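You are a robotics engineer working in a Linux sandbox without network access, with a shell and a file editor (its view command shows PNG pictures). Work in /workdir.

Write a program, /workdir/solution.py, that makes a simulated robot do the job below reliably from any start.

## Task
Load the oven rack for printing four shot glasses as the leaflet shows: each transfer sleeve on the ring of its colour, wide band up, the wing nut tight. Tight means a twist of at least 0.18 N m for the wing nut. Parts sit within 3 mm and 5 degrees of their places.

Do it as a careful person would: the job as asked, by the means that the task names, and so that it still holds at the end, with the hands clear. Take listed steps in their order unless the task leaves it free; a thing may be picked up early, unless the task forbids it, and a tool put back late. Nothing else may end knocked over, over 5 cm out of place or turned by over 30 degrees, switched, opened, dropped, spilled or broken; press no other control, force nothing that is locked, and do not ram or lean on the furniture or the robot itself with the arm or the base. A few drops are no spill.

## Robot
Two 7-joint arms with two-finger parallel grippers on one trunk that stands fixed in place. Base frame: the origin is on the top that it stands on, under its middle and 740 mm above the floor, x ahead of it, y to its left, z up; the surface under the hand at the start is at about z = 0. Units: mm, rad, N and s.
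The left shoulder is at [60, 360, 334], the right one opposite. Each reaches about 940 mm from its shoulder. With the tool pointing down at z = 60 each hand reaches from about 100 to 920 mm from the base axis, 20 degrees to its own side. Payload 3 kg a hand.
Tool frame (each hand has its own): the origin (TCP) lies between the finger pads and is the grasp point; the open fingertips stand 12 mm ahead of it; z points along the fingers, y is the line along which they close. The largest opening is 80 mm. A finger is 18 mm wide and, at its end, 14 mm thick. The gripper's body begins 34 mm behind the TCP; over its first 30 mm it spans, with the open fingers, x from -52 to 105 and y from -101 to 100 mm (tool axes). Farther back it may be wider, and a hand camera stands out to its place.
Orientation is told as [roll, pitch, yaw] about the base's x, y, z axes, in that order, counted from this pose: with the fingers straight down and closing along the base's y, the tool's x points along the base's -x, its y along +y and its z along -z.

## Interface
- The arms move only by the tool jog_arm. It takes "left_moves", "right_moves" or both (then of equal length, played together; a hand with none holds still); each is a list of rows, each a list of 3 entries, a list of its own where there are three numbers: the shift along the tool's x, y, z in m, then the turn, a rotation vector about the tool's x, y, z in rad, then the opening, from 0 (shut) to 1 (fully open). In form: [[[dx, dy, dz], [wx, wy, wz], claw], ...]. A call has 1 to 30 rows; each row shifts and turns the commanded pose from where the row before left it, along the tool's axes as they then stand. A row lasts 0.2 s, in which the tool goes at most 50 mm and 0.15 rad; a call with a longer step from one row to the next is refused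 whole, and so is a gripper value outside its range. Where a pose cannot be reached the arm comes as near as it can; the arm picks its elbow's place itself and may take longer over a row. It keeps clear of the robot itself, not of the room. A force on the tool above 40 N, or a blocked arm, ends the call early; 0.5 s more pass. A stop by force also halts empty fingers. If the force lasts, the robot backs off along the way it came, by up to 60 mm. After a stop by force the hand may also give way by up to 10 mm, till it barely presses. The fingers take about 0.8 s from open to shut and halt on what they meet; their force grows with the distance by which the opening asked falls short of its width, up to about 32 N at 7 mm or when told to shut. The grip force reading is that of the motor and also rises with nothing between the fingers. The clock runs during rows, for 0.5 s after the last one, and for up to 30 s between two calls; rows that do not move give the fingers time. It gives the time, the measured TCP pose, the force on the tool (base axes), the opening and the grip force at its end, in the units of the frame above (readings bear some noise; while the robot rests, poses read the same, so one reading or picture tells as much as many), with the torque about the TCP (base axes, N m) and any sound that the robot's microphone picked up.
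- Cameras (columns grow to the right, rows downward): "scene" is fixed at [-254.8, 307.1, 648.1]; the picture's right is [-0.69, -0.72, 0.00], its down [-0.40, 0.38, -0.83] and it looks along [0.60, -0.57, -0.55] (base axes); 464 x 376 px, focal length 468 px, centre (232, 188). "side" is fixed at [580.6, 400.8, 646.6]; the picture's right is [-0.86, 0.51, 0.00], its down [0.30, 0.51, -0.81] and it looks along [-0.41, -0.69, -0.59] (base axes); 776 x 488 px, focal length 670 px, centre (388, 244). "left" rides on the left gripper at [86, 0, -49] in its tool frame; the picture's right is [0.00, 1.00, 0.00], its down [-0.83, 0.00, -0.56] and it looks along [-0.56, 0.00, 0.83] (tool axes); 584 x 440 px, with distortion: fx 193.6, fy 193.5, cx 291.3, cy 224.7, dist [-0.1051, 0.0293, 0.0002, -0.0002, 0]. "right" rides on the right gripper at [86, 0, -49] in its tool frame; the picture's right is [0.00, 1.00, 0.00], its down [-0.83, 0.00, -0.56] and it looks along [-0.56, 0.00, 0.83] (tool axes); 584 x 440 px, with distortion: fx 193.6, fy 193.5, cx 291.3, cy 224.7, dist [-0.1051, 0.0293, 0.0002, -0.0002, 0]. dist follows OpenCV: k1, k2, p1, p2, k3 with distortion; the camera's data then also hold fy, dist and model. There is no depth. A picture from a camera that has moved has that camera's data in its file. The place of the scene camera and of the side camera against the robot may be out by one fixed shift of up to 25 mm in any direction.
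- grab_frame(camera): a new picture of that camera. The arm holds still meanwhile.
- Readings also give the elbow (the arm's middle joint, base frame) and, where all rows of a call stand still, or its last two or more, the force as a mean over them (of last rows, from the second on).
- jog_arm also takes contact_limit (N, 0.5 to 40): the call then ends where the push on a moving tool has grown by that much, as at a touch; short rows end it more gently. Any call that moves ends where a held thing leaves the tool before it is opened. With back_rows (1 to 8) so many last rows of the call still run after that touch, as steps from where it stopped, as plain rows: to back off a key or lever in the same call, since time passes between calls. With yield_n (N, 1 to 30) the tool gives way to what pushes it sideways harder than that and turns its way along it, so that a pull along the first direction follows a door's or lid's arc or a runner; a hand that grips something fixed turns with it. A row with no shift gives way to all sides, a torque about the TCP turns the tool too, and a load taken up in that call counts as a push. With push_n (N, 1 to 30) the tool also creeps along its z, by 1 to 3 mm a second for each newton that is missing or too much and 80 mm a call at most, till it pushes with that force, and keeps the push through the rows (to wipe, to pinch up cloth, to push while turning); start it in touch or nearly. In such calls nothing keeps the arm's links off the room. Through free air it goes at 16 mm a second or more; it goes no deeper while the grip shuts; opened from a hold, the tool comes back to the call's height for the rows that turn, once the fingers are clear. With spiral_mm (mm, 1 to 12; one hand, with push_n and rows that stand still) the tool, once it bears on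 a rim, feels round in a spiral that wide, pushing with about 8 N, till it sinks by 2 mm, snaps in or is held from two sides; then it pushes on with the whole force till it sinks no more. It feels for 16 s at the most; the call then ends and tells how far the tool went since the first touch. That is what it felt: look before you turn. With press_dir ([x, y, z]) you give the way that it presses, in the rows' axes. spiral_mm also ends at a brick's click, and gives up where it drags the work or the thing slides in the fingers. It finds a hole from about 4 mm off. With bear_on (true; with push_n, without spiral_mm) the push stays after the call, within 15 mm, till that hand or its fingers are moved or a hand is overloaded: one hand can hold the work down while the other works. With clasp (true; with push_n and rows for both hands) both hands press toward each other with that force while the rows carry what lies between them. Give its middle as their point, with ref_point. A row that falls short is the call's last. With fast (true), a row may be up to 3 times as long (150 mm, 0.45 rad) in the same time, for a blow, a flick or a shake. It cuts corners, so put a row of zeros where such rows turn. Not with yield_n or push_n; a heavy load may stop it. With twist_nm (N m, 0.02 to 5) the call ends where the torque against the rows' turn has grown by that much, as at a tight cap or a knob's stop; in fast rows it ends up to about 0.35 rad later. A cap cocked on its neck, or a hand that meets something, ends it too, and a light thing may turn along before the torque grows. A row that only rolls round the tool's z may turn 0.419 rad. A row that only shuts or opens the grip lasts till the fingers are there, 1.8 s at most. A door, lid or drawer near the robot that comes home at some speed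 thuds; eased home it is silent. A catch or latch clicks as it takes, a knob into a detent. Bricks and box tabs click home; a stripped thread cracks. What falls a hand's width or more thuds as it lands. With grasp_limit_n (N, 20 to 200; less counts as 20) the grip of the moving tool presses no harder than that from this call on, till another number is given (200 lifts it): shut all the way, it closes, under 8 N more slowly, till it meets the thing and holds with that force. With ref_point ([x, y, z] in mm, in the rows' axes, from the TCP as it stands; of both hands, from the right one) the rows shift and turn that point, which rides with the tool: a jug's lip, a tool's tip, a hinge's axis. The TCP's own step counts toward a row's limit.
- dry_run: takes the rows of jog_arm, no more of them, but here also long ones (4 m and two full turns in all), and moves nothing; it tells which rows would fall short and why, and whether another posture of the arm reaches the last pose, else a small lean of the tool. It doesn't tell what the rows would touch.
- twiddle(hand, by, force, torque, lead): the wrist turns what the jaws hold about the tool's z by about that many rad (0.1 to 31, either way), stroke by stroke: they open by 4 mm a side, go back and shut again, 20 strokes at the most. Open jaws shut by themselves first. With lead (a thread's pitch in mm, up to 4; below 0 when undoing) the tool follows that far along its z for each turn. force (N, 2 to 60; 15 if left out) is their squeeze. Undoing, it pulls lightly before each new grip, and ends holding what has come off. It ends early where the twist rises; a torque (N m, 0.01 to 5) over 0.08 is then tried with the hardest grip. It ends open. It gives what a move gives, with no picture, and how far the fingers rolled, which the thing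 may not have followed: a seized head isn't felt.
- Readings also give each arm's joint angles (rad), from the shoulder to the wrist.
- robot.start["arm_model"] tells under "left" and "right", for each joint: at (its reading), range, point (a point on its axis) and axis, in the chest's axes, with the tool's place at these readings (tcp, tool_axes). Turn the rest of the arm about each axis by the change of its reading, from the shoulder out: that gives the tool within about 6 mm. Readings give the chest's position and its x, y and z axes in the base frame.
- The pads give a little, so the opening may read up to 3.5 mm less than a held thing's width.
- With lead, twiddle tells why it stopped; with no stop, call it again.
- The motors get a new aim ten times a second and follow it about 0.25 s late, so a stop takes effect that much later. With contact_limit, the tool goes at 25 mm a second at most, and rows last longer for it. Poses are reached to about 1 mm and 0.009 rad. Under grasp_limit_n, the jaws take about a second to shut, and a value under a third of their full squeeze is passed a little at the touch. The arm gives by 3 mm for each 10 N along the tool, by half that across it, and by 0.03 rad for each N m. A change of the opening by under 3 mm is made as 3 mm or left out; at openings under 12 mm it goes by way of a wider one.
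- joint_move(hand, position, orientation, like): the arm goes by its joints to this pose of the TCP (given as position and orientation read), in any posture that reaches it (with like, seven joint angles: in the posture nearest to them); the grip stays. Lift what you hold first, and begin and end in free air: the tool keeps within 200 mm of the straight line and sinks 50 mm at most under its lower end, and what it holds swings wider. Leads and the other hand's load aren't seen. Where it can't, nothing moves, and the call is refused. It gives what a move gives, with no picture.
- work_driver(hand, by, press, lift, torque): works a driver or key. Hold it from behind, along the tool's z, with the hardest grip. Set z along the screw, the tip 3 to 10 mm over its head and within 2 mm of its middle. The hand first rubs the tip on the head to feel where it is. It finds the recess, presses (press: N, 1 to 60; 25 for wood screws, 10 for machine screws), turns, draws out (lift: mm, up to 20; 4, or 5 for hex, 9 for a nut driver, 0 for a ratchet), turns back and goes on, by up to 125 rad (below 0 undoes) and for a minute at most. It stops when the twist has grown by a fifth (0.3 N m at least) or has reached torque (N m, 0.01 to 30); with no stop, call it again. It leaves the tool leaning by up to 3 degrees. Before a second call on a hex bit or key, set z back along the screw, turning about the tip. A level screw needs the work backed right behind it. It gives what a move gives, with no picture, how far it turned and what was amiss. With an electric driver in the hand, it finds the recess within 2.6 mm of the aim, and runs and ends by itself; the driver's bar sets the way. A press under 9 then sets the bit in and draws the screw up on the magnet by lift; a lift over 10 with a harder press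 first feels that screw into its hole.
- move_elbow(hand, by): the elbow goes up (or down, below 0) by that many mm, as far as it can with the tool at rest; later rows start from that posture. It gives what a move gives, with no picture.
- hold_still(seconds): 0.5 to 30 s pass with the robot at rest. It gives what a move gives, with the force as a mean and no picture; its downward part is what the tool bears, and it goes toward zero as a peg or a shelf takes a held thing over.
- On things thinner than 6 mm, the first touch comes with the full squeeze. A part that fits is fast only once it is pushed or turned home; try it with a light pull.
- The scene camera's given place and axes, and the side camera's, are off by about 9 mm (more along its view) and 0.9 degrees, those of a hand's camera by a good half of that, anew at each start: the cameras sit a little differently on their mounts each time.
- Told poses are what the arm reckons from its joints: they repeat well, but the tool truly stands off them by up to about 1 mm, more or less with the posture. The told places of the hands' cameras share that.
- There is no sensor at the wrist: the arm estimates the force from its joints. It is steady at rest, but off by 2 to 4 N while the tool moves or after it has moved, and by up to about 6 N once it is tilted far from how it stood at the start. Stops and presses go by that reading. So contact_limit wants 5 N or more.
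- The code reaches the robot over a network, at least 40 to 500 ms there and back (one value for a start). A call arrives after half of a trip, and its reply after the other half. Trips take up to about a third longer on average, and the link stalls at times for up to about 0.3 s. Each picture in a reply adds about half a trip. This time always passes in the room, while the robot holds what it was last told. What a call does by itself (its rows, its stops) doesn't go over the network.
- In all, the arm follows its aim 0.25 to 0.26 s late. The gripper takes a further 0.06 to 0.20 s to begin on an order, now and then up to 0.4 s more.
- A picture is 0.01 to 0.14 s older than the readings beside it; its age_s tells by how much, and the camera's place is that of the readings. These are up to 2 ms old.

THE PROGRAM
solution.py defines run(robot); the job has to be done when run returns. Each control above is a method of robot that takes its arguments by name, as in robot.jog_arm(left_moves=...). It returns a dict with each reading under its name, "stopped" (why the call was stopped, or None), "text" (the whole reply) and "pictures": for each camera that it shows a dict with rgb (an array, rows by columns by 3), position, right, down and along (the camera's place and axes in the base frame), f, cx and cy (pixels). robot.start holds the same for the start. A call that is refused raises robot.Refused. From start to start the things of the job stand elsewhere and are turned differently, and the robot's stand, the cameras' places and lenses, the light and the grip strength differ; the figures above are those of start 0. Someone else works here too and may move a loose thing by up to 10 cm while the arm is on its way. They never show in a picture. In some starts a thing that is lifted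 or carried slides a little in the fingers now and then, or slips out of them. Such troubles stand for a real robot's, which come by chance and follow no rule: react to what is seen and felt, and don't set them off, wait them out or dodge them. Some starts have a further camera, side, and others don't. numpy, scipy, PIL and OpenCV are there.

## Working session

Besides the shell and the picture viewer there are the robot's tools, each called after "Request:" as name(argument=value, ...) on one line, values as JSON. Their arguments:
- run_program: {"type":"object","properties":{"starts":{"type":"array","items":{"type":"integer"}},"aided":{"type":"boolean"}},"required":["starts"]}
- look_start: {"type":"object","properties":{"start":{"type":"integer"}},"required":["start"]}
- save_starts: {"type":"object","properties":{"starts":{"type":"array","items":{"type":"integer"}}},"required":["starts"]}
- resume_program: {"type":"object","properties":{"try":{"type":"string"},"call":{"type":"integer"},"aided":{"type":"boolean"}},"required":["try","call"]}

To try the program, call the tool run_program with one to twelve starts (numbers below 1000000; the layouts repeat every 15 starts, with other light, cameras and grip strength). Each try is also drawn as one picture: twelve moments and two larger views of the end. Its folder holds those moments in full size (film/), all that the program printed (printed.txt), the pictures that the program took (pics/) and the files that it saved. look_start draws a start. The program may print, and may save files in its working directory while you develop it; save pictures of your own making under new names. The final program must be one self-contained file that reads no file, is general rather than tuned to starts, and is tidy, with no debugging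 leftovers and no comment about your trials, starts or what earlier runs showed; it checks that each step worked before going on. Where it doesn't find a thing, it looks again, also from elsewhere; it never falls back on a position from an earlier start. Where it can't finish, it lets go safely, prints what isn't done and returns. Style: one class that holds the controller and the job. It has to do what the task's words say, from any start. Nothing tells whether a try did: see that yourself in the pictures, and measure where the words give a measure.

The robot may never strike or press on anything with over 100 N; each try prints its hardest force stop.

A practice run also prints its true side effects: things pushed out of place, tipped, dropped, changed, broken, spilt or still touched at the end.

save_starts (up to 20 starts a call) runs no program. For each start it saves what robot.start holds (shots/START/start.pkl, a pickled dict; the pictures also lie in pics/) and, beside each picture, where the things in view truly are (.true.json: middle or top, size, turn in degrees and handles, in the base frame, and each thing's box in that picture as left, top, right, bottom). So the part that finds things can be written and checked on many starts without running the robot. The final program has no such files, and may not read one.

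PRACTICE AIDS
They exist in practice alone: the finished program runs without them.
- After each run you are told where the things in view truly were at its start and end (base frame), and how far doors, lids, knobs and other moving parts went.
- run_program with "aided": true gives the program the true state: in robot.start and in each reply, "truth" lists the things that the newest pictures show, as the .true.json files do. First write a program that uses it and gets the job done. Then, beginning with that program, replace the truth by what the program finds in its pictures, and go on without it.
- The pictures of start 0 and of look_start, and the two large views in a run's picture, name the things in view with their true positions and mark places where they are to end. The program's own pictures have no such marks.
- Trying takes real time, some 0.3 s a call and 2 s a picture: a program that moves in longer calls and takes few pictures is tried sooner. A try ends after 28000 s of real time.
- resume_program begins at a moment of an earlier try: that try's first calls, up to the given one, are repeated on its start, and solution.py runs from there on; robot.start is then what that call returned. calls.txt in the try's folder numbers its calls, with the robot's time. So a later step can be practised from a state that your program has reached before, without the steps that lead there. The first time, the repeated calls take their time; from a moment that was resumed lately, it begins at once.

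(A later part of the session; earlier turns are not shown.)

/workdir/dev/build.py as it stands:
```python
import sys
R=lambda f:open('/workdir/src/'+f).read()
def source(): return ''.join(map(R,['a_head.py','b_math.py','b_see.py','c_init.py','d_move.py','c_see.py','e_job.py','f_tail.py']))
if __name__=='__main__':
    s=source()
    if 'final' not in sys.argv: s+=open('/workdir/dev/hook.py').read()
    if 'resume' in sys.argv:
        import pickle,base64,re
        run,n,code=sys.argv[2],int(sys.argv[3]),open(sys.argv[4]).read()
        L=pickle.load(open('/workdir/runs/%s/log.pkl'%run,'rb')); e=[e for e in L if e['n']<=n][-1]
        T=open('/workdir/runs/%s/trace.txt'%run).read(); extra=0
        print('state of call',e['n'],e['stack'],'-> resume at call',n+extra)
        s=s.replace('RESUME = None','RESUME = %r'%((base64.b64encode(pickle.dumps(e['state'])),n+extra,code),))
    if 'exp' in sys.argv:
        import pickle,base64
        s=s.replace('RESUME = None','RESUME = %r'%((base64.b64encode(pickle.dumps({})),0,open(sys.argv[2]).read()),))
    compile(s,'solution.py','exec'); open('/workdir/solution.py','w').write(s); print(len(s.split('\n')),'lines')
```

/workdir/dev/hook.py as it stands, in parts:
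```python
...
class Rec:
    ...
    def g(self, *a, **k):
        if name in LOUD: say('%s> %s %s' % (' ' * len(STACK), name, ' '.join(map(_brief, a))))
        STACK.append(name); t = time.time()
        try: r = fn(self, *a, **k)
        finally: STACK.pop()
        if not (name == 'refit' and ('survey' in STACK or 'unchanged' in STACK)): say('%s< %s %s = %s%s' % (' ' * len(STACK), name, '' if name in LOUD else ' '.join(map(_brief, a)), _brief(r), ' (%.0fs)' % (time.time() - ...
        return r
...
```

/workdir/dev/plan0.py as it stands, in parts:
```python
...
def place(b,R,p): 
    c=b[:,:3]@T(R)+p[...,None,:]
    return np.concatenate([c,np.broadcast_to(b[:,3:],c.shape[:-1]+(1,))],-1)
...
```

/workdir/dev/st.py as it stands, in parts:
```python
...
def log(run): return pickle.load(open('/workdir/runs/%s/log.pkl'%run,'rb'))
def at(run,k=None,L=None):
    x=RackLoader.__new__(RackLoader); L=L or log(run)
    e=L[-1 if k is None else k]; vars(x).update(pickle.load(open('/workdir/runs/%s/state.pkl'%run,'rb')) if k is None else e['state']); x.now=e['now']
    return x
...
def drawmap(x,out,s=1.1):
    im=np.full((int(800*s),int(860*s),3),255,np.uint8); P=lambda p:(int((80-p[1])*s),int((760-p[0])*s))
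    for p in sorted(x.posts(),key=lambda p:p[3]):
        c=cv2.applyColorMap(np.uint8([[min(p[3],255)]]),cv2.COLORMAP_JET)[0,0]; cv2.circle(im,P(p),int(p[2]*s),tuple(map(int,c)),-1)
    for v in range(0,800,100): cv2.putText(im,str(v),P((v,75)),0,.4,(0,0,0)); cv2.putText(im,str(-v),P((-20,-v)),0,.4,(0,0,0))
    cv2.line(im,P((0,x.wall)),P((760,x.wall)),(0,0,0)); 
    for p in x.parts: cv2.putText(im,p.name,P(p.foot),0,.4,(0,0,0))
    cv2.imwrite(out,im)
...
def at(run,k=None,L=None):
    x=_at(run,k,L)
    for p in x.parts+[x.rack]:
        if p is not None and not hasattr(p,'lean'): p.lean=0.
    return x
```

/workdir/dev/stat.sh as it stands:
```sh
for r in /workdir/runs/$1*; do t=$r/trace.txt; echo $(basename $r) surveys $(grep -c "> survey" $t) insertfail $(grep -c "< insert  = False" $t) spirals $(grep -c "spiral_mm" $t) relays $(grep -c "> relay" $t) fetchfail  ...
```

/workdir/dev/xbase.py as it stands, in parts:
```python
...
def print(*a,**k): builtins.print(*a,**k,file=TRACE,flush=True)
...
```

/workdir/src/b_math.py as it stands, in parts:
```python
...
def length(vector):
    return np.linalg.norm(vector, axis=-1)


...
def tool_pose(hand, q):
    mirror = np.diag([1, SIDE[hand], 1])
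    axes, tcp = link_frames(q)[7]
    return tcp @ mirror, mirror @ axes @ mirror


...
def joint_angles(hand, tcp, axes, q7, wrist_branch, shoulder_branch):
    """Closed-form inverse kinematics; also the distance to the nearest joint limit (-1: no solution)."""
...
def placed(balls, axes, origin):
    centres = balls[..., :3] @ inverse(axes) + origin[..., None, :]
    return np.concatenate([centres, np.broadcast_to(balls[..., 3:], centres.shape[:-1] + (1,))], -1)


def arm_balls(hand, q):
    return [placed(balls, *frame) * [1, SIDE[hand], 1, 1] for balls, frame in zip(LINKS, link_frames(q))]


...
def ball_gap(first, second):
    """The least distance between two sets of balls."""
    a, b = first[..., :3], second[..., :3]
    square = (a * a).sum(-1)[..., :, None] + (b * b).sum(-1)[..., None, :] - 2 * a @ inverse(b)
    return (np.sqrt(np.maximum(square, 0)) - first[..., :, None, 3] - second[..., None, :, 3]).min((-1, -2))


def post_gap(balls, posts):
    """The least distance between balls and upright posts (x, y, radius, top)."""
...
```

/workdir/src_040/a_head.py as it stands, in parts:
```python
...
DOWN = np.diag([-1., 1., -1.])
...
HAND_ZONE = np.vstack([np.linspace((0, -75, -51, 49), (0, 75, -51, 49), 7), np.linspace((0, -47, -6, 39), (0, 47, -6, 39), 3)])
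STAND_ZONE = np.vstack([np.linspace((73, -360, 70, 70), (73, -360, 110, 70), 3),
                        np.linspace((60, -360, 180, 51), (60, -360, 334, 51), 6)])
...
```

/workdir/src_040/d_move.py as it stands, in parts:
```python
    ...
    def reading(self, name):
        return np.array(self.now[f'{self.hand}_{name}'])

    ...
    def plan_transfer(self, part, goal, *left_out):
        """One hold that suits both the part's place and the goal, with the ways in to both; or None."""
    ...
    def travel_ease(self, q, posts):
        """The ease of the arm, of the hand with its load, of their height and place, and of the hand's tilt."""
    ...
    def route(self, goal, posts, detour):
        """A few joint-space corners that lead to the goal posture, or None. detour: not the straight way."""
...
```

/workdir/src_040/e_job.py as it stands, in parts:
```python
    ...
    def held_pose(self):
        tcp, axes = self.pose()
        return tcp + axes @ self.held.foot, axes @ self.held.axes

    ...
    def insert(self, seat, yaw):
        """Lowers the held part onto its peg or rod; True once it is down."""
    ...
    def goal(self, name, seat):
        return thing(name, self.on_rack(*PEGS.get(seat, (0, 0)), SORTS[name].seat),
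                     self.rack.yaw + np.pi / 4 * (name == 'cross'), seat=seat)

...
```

```bash
cd /workdir; bash dev/stat.sh 042 | awk '{print $1,$2,$3,$4,$5,$10,$11,$16,$17,$18,$19,$20,$21}'; grep -n -B12 -A8 "leant on" runs/042_start131/trace.txt | cut -c1-330 | sed 's/{sort=.*pitch=\([0-9.-]*\) side/ pitch=\1 side/'
```

```text
042_start124 surveys 2 insertfail 0 fetchfail 1 left 0 leant 0 blocked 0
042_start125 surveys 1 insertfail 0 fetchfail 0 left 0 leant 0 blocked 0
042_start126 surveys 1 insertfail 0 fetchfail 0 left 0 leant 0 blocked 0
042_start127 surveys 1 insertfail 0 fetchfail 0 left 0 leant 0 blocked 0
042_start128 surveys 2 insertfail 0 fetchfail 1 left 0 leant 0 blocked 0
042_start129 surveys 1 insertfail 0 fetchfail 0 left 0 leant 0 blocked 0
042_start130 surveys 1 insertfail 0 fetchfail 0 left 0 leant 0 blocked 0
042_start131 surveys 2 insertfail 0 fetchfail 0 left 0 leant 2 blocked 1
042_start132 surveys 1 insertfail 0 fetchfail 0 left 0 leant 0 blocked 0
042_start133 surveys 1 insertfail 0 fetchfail 0 left 0 leant 0 blocked 0
042_start134 surveys 1 insertfail 0 fetchfail 0 left 0 leant 0 blocked 0
042_start135 surveys 2 insertfail 1 fetchfail 0 left 0 leant 0 blocked 0
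370-     < refit <sleeve:green [ 442.85 -621.59   -0.  ] y-0 q0.93> [view] [6 4 2.50 1.50] = <sleeve:green [ 442.63 -621.38   -0.  ] y-0 q0.66>
371-    < sight <sleeve:green [ 442.63 -621.38   -0.  ] y-0 q0.93> = True
372-      #175 jog_a r t240 [440.9, -619.3, 92.3] [1, 34, 128] F [0.8, -2.6, 0.3] Tz 0.13 w 56.1 0.0   
373-      #176 jog_a r t242 [441.2, -619.2, 70.8] [0, 34, 127] F [0.1, -1.6, 1.4] Tz 0.18 w 56.1 0.1 {'contact_limit': 7}  
374-      #177 jog_a r t243 [441.1, -619.0, 70.5] [0, 34, 127] F [-0.1, -1.2, 1.4] Tz 0.16 w 40.8 5.7   
375-      #178 jog_a r t244 [441.5, -619.0, 95.7] [0, 34, 128] F [-0.1, -2.0, -1.9] Tz -0.07 w 40.8 6.0   
376-      #179 jog_a r t246 [416.3, -587.8, 175.1] [0, 34, 127] F [-0.1, -2.4, -1.4] Tz -0.03 w 40.8 5.6   
377-      #180 pic [54]
378-    < measure_held view = None
379-   < fetch  = True (10s)
380-   > deliver <sleeve:green [ 442.63 -621.38   -0.  ] y-0 q0.93> <sleeve [ 337.07 -425.6     7.89] y1 @green> {yaw=0.15 pitch=0.59 ease=1.37 hover=[ 376.64 -419.78  118.  ]} -2.08
381-      #181 joint r t248 [516.9, -560.9, 231.6] [21, 35, -173] F [0.0, -1.0, -2.3] Tz -0.04 w 40.8 6.1 q [-1.8, -0.4, 1.6, 2.5, 1.9, 0.2, 1.2]   
382:      #182 joint r t250 [473.0, -571.3, 226.6] [9, 32, -128] F [-0.6, 0.7, 0.6] Tz -0.05 w 40.8 5.3 q [-1.7, -0.3, 1.1, 2.5, 1.1, 0.9, 0.8]  STOP stopped (right hand): the arm was blocked (hand on something outside); the commanded pose is now the measured one {'the right wrist leant on something, up to 270 N': '', 'hardest p
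383:      #183 joint r t252 [516.9, -560.6, 231.3] [21, 35, -173] F [0.2, -1.3, 0.2] Tz 0.16 w 40.8 5.5 q [-1.8, -0.4, 1.6, 2.5, 1.9, 0.2, 1.2]   {'the right wrist leant on something, up to 30 N': '', 'hardest press of base, trunk or arm so far': '268 N'}
384-   < deliver  = False (5s)
385-   > deliver <sleeve:green [ 442.63 -621.38   -0.  ] y-0 q0.93> <sleeve:green [ 442.63 -621.38   -0.  ] y-0 q0.93> {yaw=2.23 pitch=0.59 ease=0.81 hover=[ 418.29 -590.85  105.  ]} -0.00
386-      #184 joint r t253 [416.3, -588.4, 175.0] [0, 34, 127] F [1.3, -1.6, 0.4] Tz 0.2 w 40.8 5.4 q [-2.0, -0.3, 1.8, 2.6, 2.3, -0.1, 1.6]   {'hardest press of base, trunk or arm so far': '268 N'}
387-      #185 pic [55]
388-     < measure_held view = None
389-      #186 jog_a r t255 [439.8, -619.5, 94.6] [0, 34, 128] F [0.1, -1.0, 0.6] Tz 0.27 w 40.8 5.5   {'hardest press of base, trunk or arm so far': '268 N'}
390-      #187 jog_a r t257 [440.2, -620.0, 70.2] [0, 34, 128] F [0.2, -1.5, 2.2] Tz 0.05 w 40.8 5.1 {'contact_limit': 6} STOP stopped in row 2 (right hand): the force on the tool changed by as much as was asked; the commanded pose now lies on the row's line, as far along as t {'hardest press of base, trunk or arm so far': '268 
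391-    < stand [ 442.63 -621.38   -0.  ] -0.00 = True (4s)
```

```bash
cd /workdir; awk '/> plan_next cross/{p=1} p' runs/042_start126/trace.txt | grep -v "joint r\|pic \[\|spot_parts\|find_wall\|map_clutter\|views_from\|shows\|calibrate\|find_rack" | sed 's/{sort=[^}]*}//g' | cut -c1-200 | head -90
```

```text
  > plan_next cross
   < plan_transfer <cross [ 415.28 -226.54    0.  ] y38 q1.10> <cross [ 277.89 -397.39   87.88] y50 @rod> =  pitch=0.59 side=0 rank=0 pick={yaw=4.08 pitch=0.59 ease=1.27 hover=[ 415.28 -226.54  149.  
  < plan_next  = [<cross [ 415.28 -226.54    0.  ] y38 q1.10> <cross [ 277.89 -397.39   87.88] y50 @rod>  pitch=0.59 side=0 rank=0 pick={yaw=4.08 pitch=0.59 ease=1.27 hover=[ 415.28 -226.54  149.  ]} 
  > transfer <cross [ 415.28 -226.54    0.  ] y38 q1.10> <cross [ 277.89 -397.39   87.88] y50 @rod>  pitch=0.59 side=0 rank=0 pick={yaw=4.08 pitch=0.59 ease=1.27 hover=[ 415.28 -226.54  149.  ]} place
   > fetch <cross [ 415.28 -226.54    0.  ] y38 q1.10>  pitch=0.59 side=0 rank=0 pick={yaw=4.08 pitch=0.59 ease=1.27 hover=[ 415.28 -226.54  149.  ]} place={yaw=5.85 pitch=0.59 ease=1.36 hover=[ 314.1
      #352 jog_a r t600 [413.5, -228.8, 169.2] [0, 34, -126] F [-0.1, -0.8, -0.8] Tz 0.22 w 40.0 0.0   
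     < refit <cross [ 415.28 -226.54    0.  ] y38 q1.10> [view] [6 4 2.50 1.50] = <cross [ 414.27 -225.84    0.  ] y39 q0.87>
    < sight <cross [ 414.27 -225.84    0.  ] y39 q1.10> = True
      #354 jog_a r t603 [412.7, -227.9, 45.4] [0, 34, -126] F [-0.8, -0.9, -0.1] Tz 0.28 w 40.0 0.0   
     < refit <cross [ 414.27 -225.84    0.  ] y39 q1.10> [view] [6 4 2.50 1.50] = <cross [ 414.52 -226.01    0.  ] y38 q0.80>
    < sight <cross [ 414.52 -226.01    0.  ] y38 q1.10> = True
      #356 jog_a r t605 [412.5, -228.1, 42.1] [0, 34, -127] F [0.1, -1.9, -0.6] Tz 0.35 w 40.0 0.0   
      #357 jog_a r t607 [413.5, -228.4, 19.2] [0, 34, -126] F [-0.5, -1.4, 0.3] Tz 0.38 w 40.0 0.1 {'contact_limit': 7}  
      #358 jog_a r t608 [413.5, -228.4, 19.4] [0, 34, -126] F [-0.1, -1.3, 0.4] Tz 0.34 w 25.2 36.1   
      #359 jog_a r t610 [412.2, -228.9, 45.6] [0, 34, -127] F [-1.3, -1.8, -2.0] Tz 0.25 w 24.4 36.2   
      #360 jog_a r t612 [414.3, -228.7, 169.1] [0, 34, -126] F [1.8, -2.9, -2.3] Tz 0.29 w 24.4 36.2   
    < measure_held view = None
   < fetch  = True (9s)
   > deliver <cross [ 414.52 -226.01    0.  ] y38 q1.10> <cross [ 277.89 -397.39   87.88] y50 @rod> {yaw=5.85 pitch=0.59 ease=1.36 hover=[ 314.13 -414.31  148.  ]} 2.44
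    > insert rod 2.44
      < measure_held view = None
      < refit <rack [ 277.89 -397.39   -0.12] y5 q0.86> [view] [6 4 2.50 1.50] = <rack [ 278.17 -397.05   -0.2 ] y5 q0.75>
     < aim rod = [ 278.17 -397.05   87.8 ]
      #366 jog_a r t625 [281.1, -398.4, 144.8] [0, 34, -25] F [-2.4, 0.0, -1.7] Tz 0.06 w 24.4 36.0   
      < measure_held view = None
      < refit <rack [ 278.17 -397.05   -0.2 ] y5 q0.75> [view] [6 4 2.50 1.50] = <rack [ 277.56 -397.35    0.02] y5 q0.73>
     < aim rod = [ 277.56 -397.35   88.02]
      #368 jog_a r t628 [279.8, -399.3, 145.2] [0, 34, -25] F [-2.5, -1.0, -1.9] Tz 0.09 w 24.4 36.0   
      < measure_held view = None
      < refit <rack [ 277.56 -397.35    0.02] y5 q0.73> [view] [6 4 2.50 1.50] = <rack [ 277.68 -397.2     0.  ] y5 q0.73>
     < aim rod = [ 277.68 -397.2    88.  ]
      #370 jog_a r t631 [279.5, -398.2, 144.8] [0, 34, -25] F [-2.0, -0.2, -1.2] Tz 0.06 w 24.4 36.0   
      < measure_held view = None
      < refit <rack [ 277.68 -397.2     0.  ] y5 q0.73> [view] [6 4 2.50 1.50] = <rack [ 277.86 -397.2     0.02] y5 q0.72>
     < aim rod = [ 277.86 -397.2    88.02]
      #372 jog_a r t633 [280.7, -398.2, 145.5] [0, 34, -25] F [-2.0, -0.3, -1.4] Tz 0.01 w 24.4 35.8   
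      #373 jog_a r t635 [280.3, -397.8, 134.1] [0, 34, -25] F [-1.1, -0.4, -1.0] Tz 0.17 w 24.4 35.8 {'contact_limit': 6}  
      #374 jog_a r t637 [279.9, -398.8, 107.5] [0, 34, -25] F [-1.0, -0.9, -0.9] Tz 0.15 w 24.4 35.4 {'contact_limit': 6}  
    < insert  = True (11s)
      #375 jog_a r t638 [279.9, -398.8, 106.4] [0, 34, -25] F [-1.6, -0.8, -0.2] Tz 0.15 w 40.3 0.0   
      #376 jog_a r t640 [280.0, -398.6, 146.0] [0, 34, -25] F [-0.7, -0.4, -1.1] Tz 0.11 w 40.3 0.0   
      #377 jog_a r t641 [316.3, -416.1, 168.5] [0, 34, -25] F [-2.9, 0.6, -0.8] Tz 0.08 w 40.3 0.0   
    < refit <cross [ 277.27 -397.65   87.88] y95> [view] = <cross [ 278.34 -397.9    87.88] y96 q0.28>
    < refit <cross [ 277.27 -397.65   87.88] y99> [view] = <cross [ 278.38 -397.87   87.88] y101 q0.33>
    < refit <cross [ 277.27 -397.65   87.88] y102> [view] = <cross [ 278.37 -397.79   87.88] y103 q0.35>
    < refit <cross [ 277.27 -397.65   87.88] y106> [view] = <cross [ 278.29 -397.85   87.88] y107 q0.33>
    < refit <cross [ 277.27 -397.65   87.88] y110> [view] = <cross [ 278.   -398.33   87.88] y110 q0.30>
    < refit <cross [ 277.27 -397.65   87.88] y114> [view] = <cross [ 278.38 -397.87   87.88] y114 q0.30>
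    < refit <cross [ 277.27 -397.65   87.88] y117> [view] = <cross [ 278.38 -397.79   87.88] y118 q0.32>
    < refit <cross [ 277.27 -397.65   87.88] y121> [view] = <cross [ 278.39 -397.84   87.88] y122 q0.30>
    < refit <cross [ 277.27 -397.65   87.88] y125> [view] = <cross [ 278.34 -397.9    87.88] y126 q0.35>
    < refit <cross [ 277.27 -397.65   87.88] y129> [view] = <cross [ 278.35 -397.82   87.88] y128 q0.36>
    < refit <cross [ 277.27 -397.65   87.88] y132> [view] = <cross [ 278.36 -397.79   87.88] y132 q0.35>
    < refit <cross [ 277.27 -397.65   87.88] y136> [view] = <cross [ 278.37 -397.86   87.88] y136 q0.29>
    < refit <cross [ 277.27 -397.65   87.88] y140> [view] = <cross [ 278.23 -397.81   87.88] y143 q0.32>
    < refit <cross [ 277.27 -397.65   87.88] y144> [view] = <cross [ 278.35 -397.86   87.88] y147 q0.80>
    < refit <cross [ 277.27 -397.65   87.88] y147> [view] = <cross [ 278.35 -397.86   87.88] y147 q0.80>
    < refit <cross [ 277.27 -397.65   87.88] y151> [view] = <cross [ 278.35 -397.86   87.88] y147 q0.80>
    < refit <cross [ 277.27 -397.65   87.88] y155> [view] = <cross [ 278.42 -397.82   87.88] y153 q0.32>
    < refit <cross [ 277.27 -397.65   87.88] y159> [view] = <cross [ 278.32 -397.95   87.88] y159 q0.28>
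    < refit <cross [ 277.27 -397.65   87.88] y162> [view] = <cross [ 278.32 -397.86   87.88] y163 q0.29>
    < refit <cross [ 277.27 -397.65   87.88] y166> [view] = <cross [ 278.3  -397.83   87.88] y166 q0.29>
    < refit <cross [ 277.27 -397.65   87.88] y170> [view] = <cross [ 278.41 -397.87   87.88] y170 q0.29>
    < refit <cross [ 277.27 -397.65   87.88] y174> [view] = <cross [ 278.35 -397.89   87.88] y174 q0.31>
    < refit <cross [ 277.27 -397.65   87.88] y177> [view] = <cross [ 278.33 -397.83   87.88] y176 q0.32>
    < refit <cross [ 277.27 -397.65   87.88] y181> [view] = <cross [ 278.37 -397.9    87.88] y-179 q0.29>
   < deliver  = True (20s)
  < transfer  = True (29s)
 < load_next cross = True (30s)
  > plan_next cross
   < plan_transfer <cross [ 277.27 -397.65   87.88] y147 q1.10 @rod> <cross [ 277.86 -397.2    88.02] y50 @rod> =  pitch=0.59 side=0 rank=0 pick={yaw=5.96 pitch=0.59 ease=1.40 hover=[ 315.23 -410.26  
  < plan_next  = [<cross [ 277.27 -397.65   87.88] y147 q1.10 @rod> <cross [ 277.86 -397.2    88.02] y50 @rod>  pitch=0.59 side=0 rank=0 pick={yaw=5.96 pitch=0.59 ease=1.40 hover=[ 315.23 -410.26  148
  > transfer <cross [ 277.27 -397.65   87.88] y147 q1.10 @rod> <cross [ 277.86 -397.2    88.02] y50 @rod>  pitch=0.59 side=0 rank=0 pick={yaw=5.96 pitch=0.59 ease=1.40 hover=[ 315.23 -410.26  148.  ]}
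   > fetch <cross [ 277.27 -397.65   87.88] y147 q1.10 @rod>  pitch=0.59 side=0 rank=0 pick={yaw=5.96 pitch=0.59 ease=1.40 hover=[ 315.23 -410.26  148.  ]} place={yaw=5.85 pitch=0.59 ease=1.39 hover=[
      #380 jog_a r t645 [318.0, -411.2, 167.6] [0, 34, -18] F [-2.1, 0.1, -0.3] Tz 0.28 w 40.3 0.1   
     < refit <cross [ 277.27 -397.65   87.88] y147 q1.10 @rod> [view] [6 4 2.50 1.50] = <cross [ 278.44 -397.96   87.88] y147 q0.78 @rod>
    < sight <cross [ 278.44 -397.96   87.88] y147 q1.10 @rod> = True
      #382 jog_a r t647 [280.4, -399.2, 133.4] [0, 34, -18] F [-1.5, 1.1, 1.1] Tz 0.1 w 40.3 0.0   
     < refit <cross [ 278.44 -397.96   87.88] y147 q1.10 @rod> [view] [6 4 2.50 1.50] = <cross [ 278.21 -397.79   87.88] y147 q0.75 @rod>
    < sight <cross [ 278.21 -397.79   87.88] y147 q1.10 @rod> = True
      #384 jog_a r t649 [281.5, -398.4, 130.4] [0, 34, -18] F [-1.7, 0.3, 0.8] Tz 0.12 w 40.3 0.1   
      #385 jog_a r t650 [281.3, -398.0, 107.7] [0, 34, -18] F [-1.4, 0.7, -0.2] Tz 0.24 w 40.3 0.1 {'contact_limit': 7}  
      #386 jog_a r t652 [281.2, -398.1, 107.7] [0, 34, -18] F [-1.5, 0.9, 0.2] Tz 0.23 w 25.2 36.5   
      #387 jog_a r t654 [280.7, -398.0, 146.7] [0, 34, -18] F [-1.5, 0.0, -1.8] Tz 0.08 w 24.4 35.8   
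      #388 jog_a r t655 [317.6, -412.8, 168.4] [0, 34, -19] F [-1.9, -0.3, -2.1] Tz -0.02 w 24.4 36.1   
    < measure_held view = None
   < fetch  = True (10s)
   > deliver <cross [ 278.21 -397.79   87.88] y147 q1.10 @rod> <cross [ 277.86 -397.2    88.02] y50 @rod> {yaw=5.85 pitch=0.59 ease=1.39 hover=[ 314.1  -414.14  148.  ]} 2.44
    > insert rod 2.44
      < measure_held view = None
```

```bash
cd /workdir; cat > tmp/t60.py <<'E'
import sys,glob; sys.path.insert(0,'/workdir/dev')
from st import *
L=log('042_start126'); ims=[]
for k,e in enumerate(L):
    if 358<=e['n']<=405:
        x=at('042_start126',k,L)
        s=''
        if x.held:
            f,a=x.held_pose(); s='held %s yaw %.1f tilt %.1f'%(f,np.degrees(np.arctan2(a[1,0],a[0,0])),np.degrees(np.arccos(min(1,a[2,2]))))
        print(k,e['n'],e['stack'][-2:],s)
        if e['n'] in (361,365,371,378,389,397): ims.append(cv2.resize(e['picture']['rgb'][140:420,130:450,::-1],None,fx=1.4,fy=1.4,interpolation=cv2.INTER_CUBIC)); print('^')
while len(ims)<6: ims.append(ims[-1]*0)
cv2.imwrite('/workdir/tmp/v.png',np.vstack([np.hstack(ims[:3]),np.hstack(ims[3:6])]))
E
python tmp/t60.py; awk '/> plan_next cross/{p=1} p' runs/042_start126/trace.txt | grep "< plan_next" | cut -c1-70 | head -30
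```

```text
105 361 ['transfer', 'fetch'] held [ 416.05 -226.5   148.96] yaw 38.5 tilt 0.3
^
106 365 ['insert', 'aim'] held [ 314.68 -413.62  148.34] yaw 140.1 tilt 0.3
^
107 367 ['insert', 'aim'] held [ 278.5  -397.28  124.66] yaw 140.1 tilt 0.3
108 369 ['insert', 'aim'] held [ 277.12 -398.02  125.08] yaw 139.5 tilt 0.5
109 371 ['insert', 'aim'] held [ 277.06 -396.97  124.65] yaw 140.0 tilt 0.3
^
110 378 ['transfer', 'deliver'] 
^
111 381 ['fetch', 'sight'] 
112 383 ['fetch', 'sight'] 
113 389 ['transfer', 'fetch'] held [ 314.97 -411.87  148.25] yaw 146.1 tilt 0.1
^
114 391 ['insert', 'aim'] held [ 313.93 -414.74  147.85] yaw 139.7 tilt 0.2
115 393 ['insert', 'aim'] held [ 277.63 -396.43  125.27] yaw 140.4 tilt 0.3
116 395 ['insert', 'aim'] held [ 278.33 -397.84  124.95] yaw 139.8 tilt 0.2
117 397 ['insert', 'aim'] held [ 277.71 -397.07  125.55] yaw 139.8 tilt 0.5
^
118 403 ['transfer', 'deliver'] 
  < plan_next  = [<cross [ 415.28 -226.54    0.  ] y38 q1.10> <cross [
  < plan_next  = [<cross [ 277.27 -397.65   87.88] y147 q1.10 @rod> <c
  < plan_next  = [<cross [ 278.03 -397.33   88.02] y146 q1.10 @rod> <c
  < plan_next  = [<cross [ 277.81 -397.88   87.8 ] y146 q1.10 @rod> <c
  < plan_next  = [<cross [ 277.68 -397.31   88.04] y146 q1.10 @rod> <c
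  < plan_next  = [<cross [ 277.1  -397.4    88.13] y145 q1.10 @rod> <c
  < plan_next  = [<cross [ 278.25 -396.88   88.12] y144 q1.10 @rod> <c
  < plan_next  = [<cross [ 277.9  -396.42   88.01] y146 q1.10 @rod> <c
  < plan_next  = [<cross [ 277.81 -397.     88.05] y145 q1.10 @rod> <c
  < plan_next  = [<cross [ 278.32 -396.9    88.23] y144 q1.10 @rod> <c
  < plan_next  = [<cross [ 278.27 -396.94   88.03] y144 q1.10 @rod> <c
  < plan_next  = [<cross [ 277.46 -396.93   88.21] y147 q1.10 @rod> <c
  < plan_next  = [<cross [ 277.62 -397.31   88.08] y144 q1.10 @rod> <c
  < plan_next  = [<cross [ 278.05 -397.29   88.11] y146 q1.10 @rod> <c
  < plan_next  = [<cross [ 277.35 -397.44   88.24] y144 q1.10 @rod> <c
  < plan_next  = [<cross [ 277.9  -396.66   88.3 ] y144 q1.10 @rod> <c
  < plan_next  = [<cross [ 277.57 -397.22   88.06] y146 q1.10 @rod> <c
  < plan_next  = [<cross [ 277.36 -396.73   88.05] y146 q1.10 @rod> <c
  < plan_next  = [<cross [ 278.74 -397.5    88.19] y144 q1.10 @rod> <c
  < plan_next  = [<cross [ 278.02 -397.27   87.99] y145 q1.10 @rod> <c
```

View /workdir/tmp/v.png

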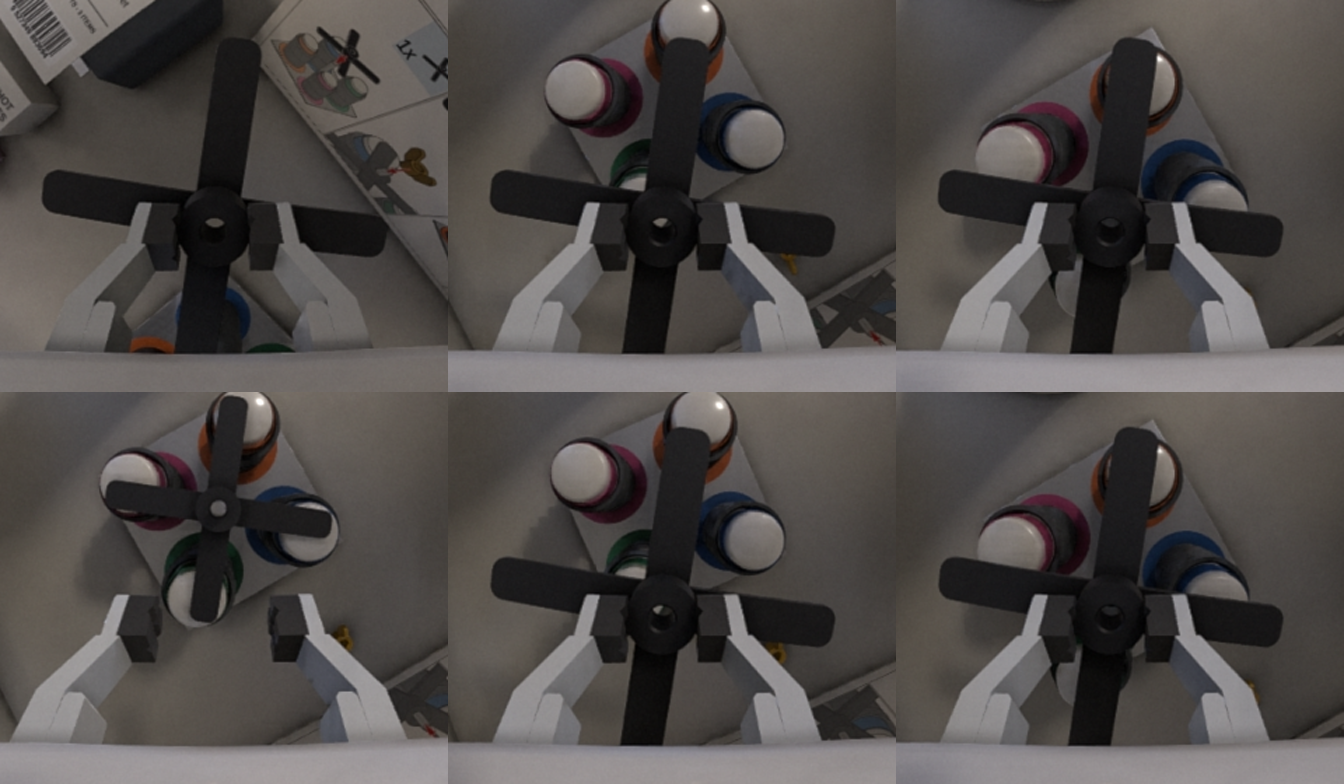

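```bash
cd /workdir; cat > tmp/t61.py <<'E'
import sys,glob; sys.path.insert(0,'/workdir/dev')
from st import *
L=log('042_start131'); x=at('042_start131',54,L)
print(x.wall)
posts=x.posts()
def solve(tcp,rpy,like):
    axes=Rotation.from_euler('xyz',np.radians(rpy)).as_matrix()@DOWN
    q,s=joint_angles('right',np.array(tcp),axes,*[g.ravel() for g in np.meshgrid(np.arange(-3.6,2.1,.005),[1,-1],[1,-1])])
    q=q[s>-.01]; return q[length(q-like).argmin()]
qa=solve([516.9,-560.9,231.6],[21,35,-173],[-1.8,-0.4,1.6,2.5,1.9,0.2,1.2]); qb=solve([473.0,-571.3,226.6],[9,32,-128],[-1.7,-0.3,1.1,2.5,1.1,0.9,0.8])
for q in np.linspace(qa,qb,4):
    print(q,x.travel_ease(q[None],posts))
    for i,l in list(enumerate(arm_balls('right',q)))[4:]:
        print('  ',i,'xmax %.0f'%(l[:,0]+l[:,3]).max(),l[(l[:,0]+l[:,3]).argmax()],'ymin %.0f'%(l[:,1]-l[:,3]).min(),'post %.0f'%post_gap(l,posts))
drawmap(x,'/workdir/tmp/map.png')
m=cv2.imread('/workdir/tmp/map.png'); m=cv2.resize(m,(946,880))
cv2.imwrite('/workdir/tmp/v.png',np.hstack([m,np.vstack([L[k]['picture']['rgb'][...,::-1] for k in (6,7)])]))
E
python tmp/t61.py
```

```text
-680.5
[-1.78 -0.41  1.57  2.51  1.91  0.17  1.21] [[ 4.82  1.05  1.72 10.74  2.26]]
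   4 xmax 353 [ 297.12 -303.05  579.46   56.  ] ymin -361 post 379
   5 xmax 539 [ 488.84 -438.73  434.77   50.  ] ymin -489 post 155
   6 xmax 481 [ 430.53 -419.32  383.55   50.  ] ymin -554 post 162
   7 xmax 574 [ 553.94 -534.69  327.96   20.  ] ymin -642 post 54
[-1.76 -0.36  1.42  2.52  1.65  0.41  1.09] [[ 2.89  0.59  1.83 10.9   2.36]]
   4 xmax 341 [ 284.72 -339.76  594.78   56.  ] ymin -396 post 398
   5 xmax 527 [ 476.59 -476.43  451.25   50.  ] ymin -526 post 169
   6 xmax 464 [ 414.32 -465.53  402.22   50.  ] ymin -602 post 173
   7 xmax 576 [ 556.25 -536.24  333.34   20.  ] ymin -665 post 57
[-1.74 -0.32  1.26  2.53  1.39  0.65  0.96] [[ 0.99  0.1   1.77 10.61  2.48]]
   4 xmax 325 [ 268.91 -376.29  606.4    56.  ] ymin -432 post 417
   5 xmax 508 [ 458.09 -513.7   460.01   50.  ] ymin -564 post 184
   6 xmax 455 [ 408.64 -595.11  384.54   46.  ] ymin -650 post 190
   7 xmax 555 [ 535.22 -534.24  330.7    20.  ] ymin -678 post 69
[-1.72 -0.27  1.11  2.54  1.14  0.89  0.84] [[-0.99  0.03  1.57  9.86  2.55]]
   4 xmax 306 [ 250.03 -411.98  614.16   56.  ] ymin -468 post 438
   5 xmax 484 [ 433.73 -549.51  461.07   50.  ] ymin -601 post 203
   6 xmax 438 [ 391.92 -628.84  379.04   46.  ] ymin -699 post 195
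   7 xmax 527 [ 502.27 -642.12  287.07   25.  ] ymin -680 post 72
```

View /workdir/tmp/v.png

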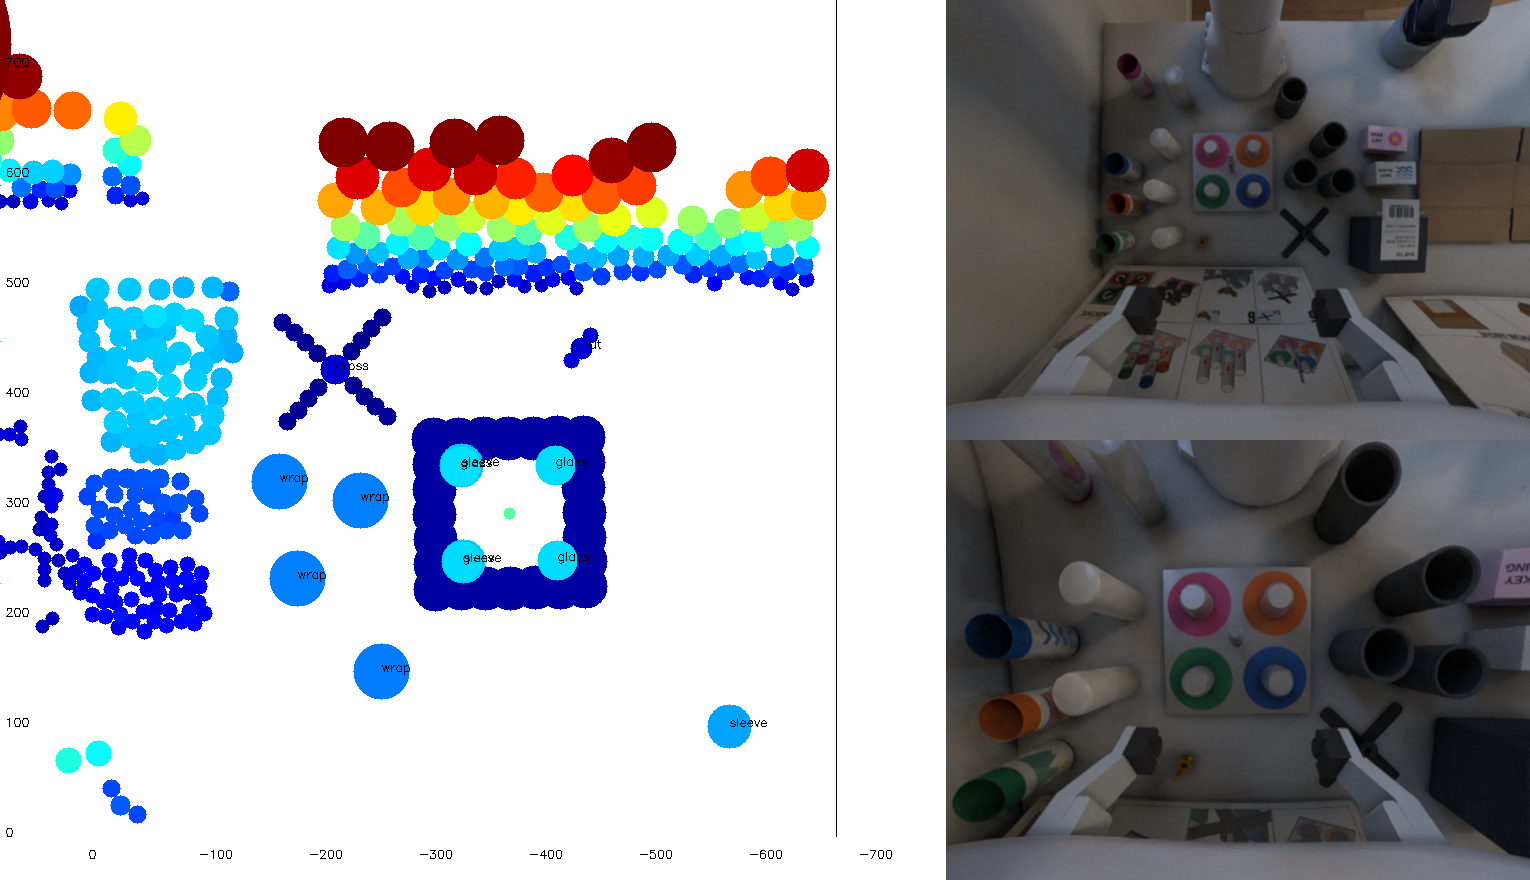

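```bash
cd /workdir; grep -n "pic \[\|> plan_next\|> transfer" runs/042_start131/trace.txt | sed -n '/pic \[50\]/,/pic \[55\]/p' | cut -c1-150; cat > tmp/t62.py <<'E'
import sys,glob; sys.path.insert(0,'/workdir/dev')
from st import *
L=log('042_start131'); x=at('042_start131',52,L); x.now=L[51]['now']
part=[p for p in x.parts if p.colour=='green'][0]
hold=x.plan_transfer(part,x.goal('sleeve','green')); print(hold.pick.q,hold.place.q,hold.place.yaw,hold.pick.yaw)
x=at('042_start131',54,L); posts=x.posts()
print(x.reading('joint angles'))
cs=x.route(hold.place.q,posts,False)
last=x.reading('joint angles')
for c in cs:
    tcp,axes=tool_pose('right',c)
    print('corner',c,tcp,np.degrees(Rotation.from_matrix(axes@DOWN).as_euler('xyz')))
    for q in np.linspace(last,c,9): print('    ',q,x.travel_ease(q[None],posts)[0],tool_pose('right',q)[0])
    last=c
E
python tmp/t62.py
```

```text
340:      #161 pic [50]
350:      #167 pic [51]
355:  > plan_next sleeve
359:  > transfer <sleeve:green [ 442.64 -622.59   -0.  ] y-0 q0.93> <sleeve [ 337.07 -425.6     7.89] y1 @green> {sort={height=74.00 radius=20.50 hold
365:      #172 pic [52]
369:      #174 pic [53]
377:      #180 pic [54]
387:      #185 pic [55]
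[-2.05 -0.34  1.79  2.55  2.31 -0.08  1.56] [-1.47 -0.39  1.38  2.54  0.19  1.27 -0.48] 0.14589502468618057 2.225294794724386
[-2.02 -0.35  1.78  2.57  2.28 -0.07  1.61]
corner [-1.77 -0.43  1.55  2.52  1.89  0.19  1.23] [ 516.52 -561.16  232.  ] [  20.78   35.04 -172.75]
     [-2.02 -0.35  1.78  2.57  2.28 -0.07  1.61] [4.87 1.61 0.54 8.73 2.51] [ 416.57 -588.04  175.48]
     [-1.99 -0.36  1.75  2.56  2.23 -0.04  1.57] [4.79 1.33 0.67 9.   2.46] [ 430.2  -588.04  181.94]
     [-1.96 -0.37  1.72  2.56  2.18 -0.01  1.52] [4.72 1.12 0.81 9.27 2.42] [ 443.66 -587.01  188.64]
     [-1.93 -0.38  1.69  2.55  2.13  0.03  1.47] [4.68 0.98 0.95 9.54 2.39] [ 456.86 -584.98  195.55]
     [-1.9  -0.39  1.67  2.54  2.09  0.06  1.42] [4.65 0.92 1.1  9.79 2.35] [ 469.74 -581.99  202.63]
     [-1.87 -0.4   1.64  2.54  2.04  0.09  1.37] [ 4.65  0.94  1.25 10.04  2.32] [ 482.21 -578.06  209.85]
     [-1.84 -0.41  1.61  2.53  1.99  0.13  1.32] [ 4.67  1.03  1.41 10.28  2.3 ] [ 494.2  -573.24  217.17]
     [-1.81 -0.42  1.58  2.53  1.94  0.16  1.28] [ 4.7   1.16  1.57 10.51  2.28] [ 505.66 -567.59  224.57]
     [-1.77 -0.43  1.55  2.52  1.89  0.19  1.23] [ 4.76  1.06  1.73 10.73  2.26] [ 516.52 -561.16  232.  ]
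corner [-1.38 -0.84  0.69  2.92  0.03  1.22 -0.46] [ 184.32 -568.61  249.99] [-18.95  24.7  -33.01]
     [-1.77 -0.43  1.55  2.52  1.89  0.19  1.23] [ 4.76  1.06  1.73 10.73  2.26] [ 516.52 -561.16  232.  ]
     [-1.72 -0.48  1.45  2.57  1.66  0.32  1.02] [ 4.01  1.14  1.85 10.52  2.43] [ 505.93 -570.14  234.85]
     [-1.67 -0.53  1.34  2.62  1.43  0.45  0.81] [ 3.47  1.58  1.9  10.11  2.66] [ 485.54 -574.25  234.06]
     [-1.63 -0.58  1.23  2.67  1.2   0.58  0.6 ] [3.08 1.99 1.89 9.49 2.9 ] [ 454.74 -575.63  231.1 ]
     [-1.58 -0.64  1.12  2.72  0.96  0.71  0.38] [2.83 1.97 1.85 8.68 3.09] [ 413.85 -575.63  228.02]
     [-1.53 -0.69  1.01  2.77  0.73  0.84  0.17] [2.69 2.08 1.8  7.68 3.18] [ 364.12 -574.9   226.95]
     [-1.48 -0.74  0.91  2.82  0.5   0.96 -0.04] [2.64 1.78 1.8  6.55 3.15] [ 307.56 -573.55  229.62]
     [-1.43 -0.79  0.8   2.87  0.27  1.09 -0.25] [2.65 1.2  1.88 5.33 2.96] [ 246.69 -571.48  237.16]
     [-1.38 -0.84  0.69  2.92  0.03  1.22 -0.46] [2.71 0.84 2.09 4.09 2.64] [ 184.32 -568.61  249.99]
corner [-1.47 -0.39  1.38  2.54  0.19  1.27 -0.48] [ 379.41 -419.37  188.15] [-0.   34.    8.36]
     [-1.38 -0.84  0.69  2.92  0.03  1.22 -0.46] [2.71 0.84 2.09 4.09 2.64] [ 184.32 -568.61  249.99]
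     [-1.39 -0.78  0.78  2.87  0.05  1.23 -0.46] [2.99 0.98 1.98 4.56 2.58] [ 208.06 -563.56  245.16]
     [-1.4  -0.73  0.86  2.82  0.07  1.23 -0.46] [3.41 1.25 1.84 5.06 2.53] [ 233.01 -555.14  238.28]
     [-1.41 -0.67  0.95  2.78  0.09  1.24 -0.47] [3.96 1.69 1.66 5.57 2.49] [ 258.66 -542.97  229.84]
     [-1.42 -0.62  1.03  2.73  0.11  1.24 -0.47] [4.67 2.31 1.47 6.09 2.47] [ 284.48 -526.75  220.42]
     [-1.44 -0.56  1.12  2.68  0.13  1.25 -0.47] [4.94 3.11 1.26 6.6  2.46] [ 309.95 -506.28  210.74]
     [-1.45 -0.5   1.21  2.63  0.15  1.26 -0.47] [5.11 2.05 1.07 7.09 2.47] [ 334.57 -481.5   201.57]
     [-1.46 -0.45  1.29  2.59  0.17  1.26 -0.48] [4.54 1.23 0.91 7.56 2.49] [ 357.87 -452.46  193.76]
     [-1.47 -0.39  1.38  2.54  0.19  1.27 -0.48] [3.52 1.09 0.8  7.99 2.52] [ 379.41 -419.37  188.15]
```

```bash
cd /workdir; cat >> tmp/t62.py <<'E'
print('manifold')
c=cs[1]; tcp,axes=tool_pose('right',c); a=np.array([-1.78,-0.41,1.57,2.51,1.91,0.17,1.21]); b=np.array([-1.72,-0.27,1.11,2.54,1.14,0.89,0.84])
q,s=joint_angles('right',tcp,axes,*[g.ravel() for g in np.meshgrid(np.arange(-3.6,2.1,.02),[1,-1],[1,-1])])
q=q[s>0]; d=(q-a)/length(q-a)[:,None]; cos=d@((b-a)/length(b-a))
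for i in np.argsort(-cos)[:6]: print(q[i],'%.3f'%cos[i],'dist to like %.2f'%length(q[i]-c))
links=arm_balls('right',c)
print('self',ball_gap(np.concatenate(links[:3], -2), np.concatenate(links[5:], -2)), 'zone',ball_gap(placed(HAND_ZONE,axes,tcp),STAND_ZONE))
for q in np.linspace(cs[0],c,9):
    t,ax=tool_pose('right',q); print('zone %.0f'%ball_gap(placed(HAND_ZONE,ax,t),STAND_ZONE),end=' ')
E
python tmp/t62.py | sed -n '/manifold/,$p'
```

```text
manifold
[-1.02 -0.7   0.29  2.91 -0.25  1.25 -0.2 ] 0.913 dist to like 0.67
[-0.98 -0.7   0.26  2.91 -0.27  1.26 -0.18] 0.913 dist to like 0.73
[-1.05 -0.71  0.33  2.91 -0.23  1.25 -0.22] 0.913 dist to like 0.62
[-0.95 -0.69  0.22  2.91 -0.29  1.26 -0.16] 0.913 dist to like 0.79
[-1.08 -0.72  0.36  2.91 -0.21  1.24 -0.24] 0.913 dist to like 0.56
[-0.91 -0.68  0.18  2.91 -0.31  1.27 -0.14] 0.912 dist to like 0.85
self 82.73570009987628 zone 128.728289432981
zone 339 zone 309 zone 281 zone 259 zone 241 zone 226 zone 215 zone 188 zone 129 
```

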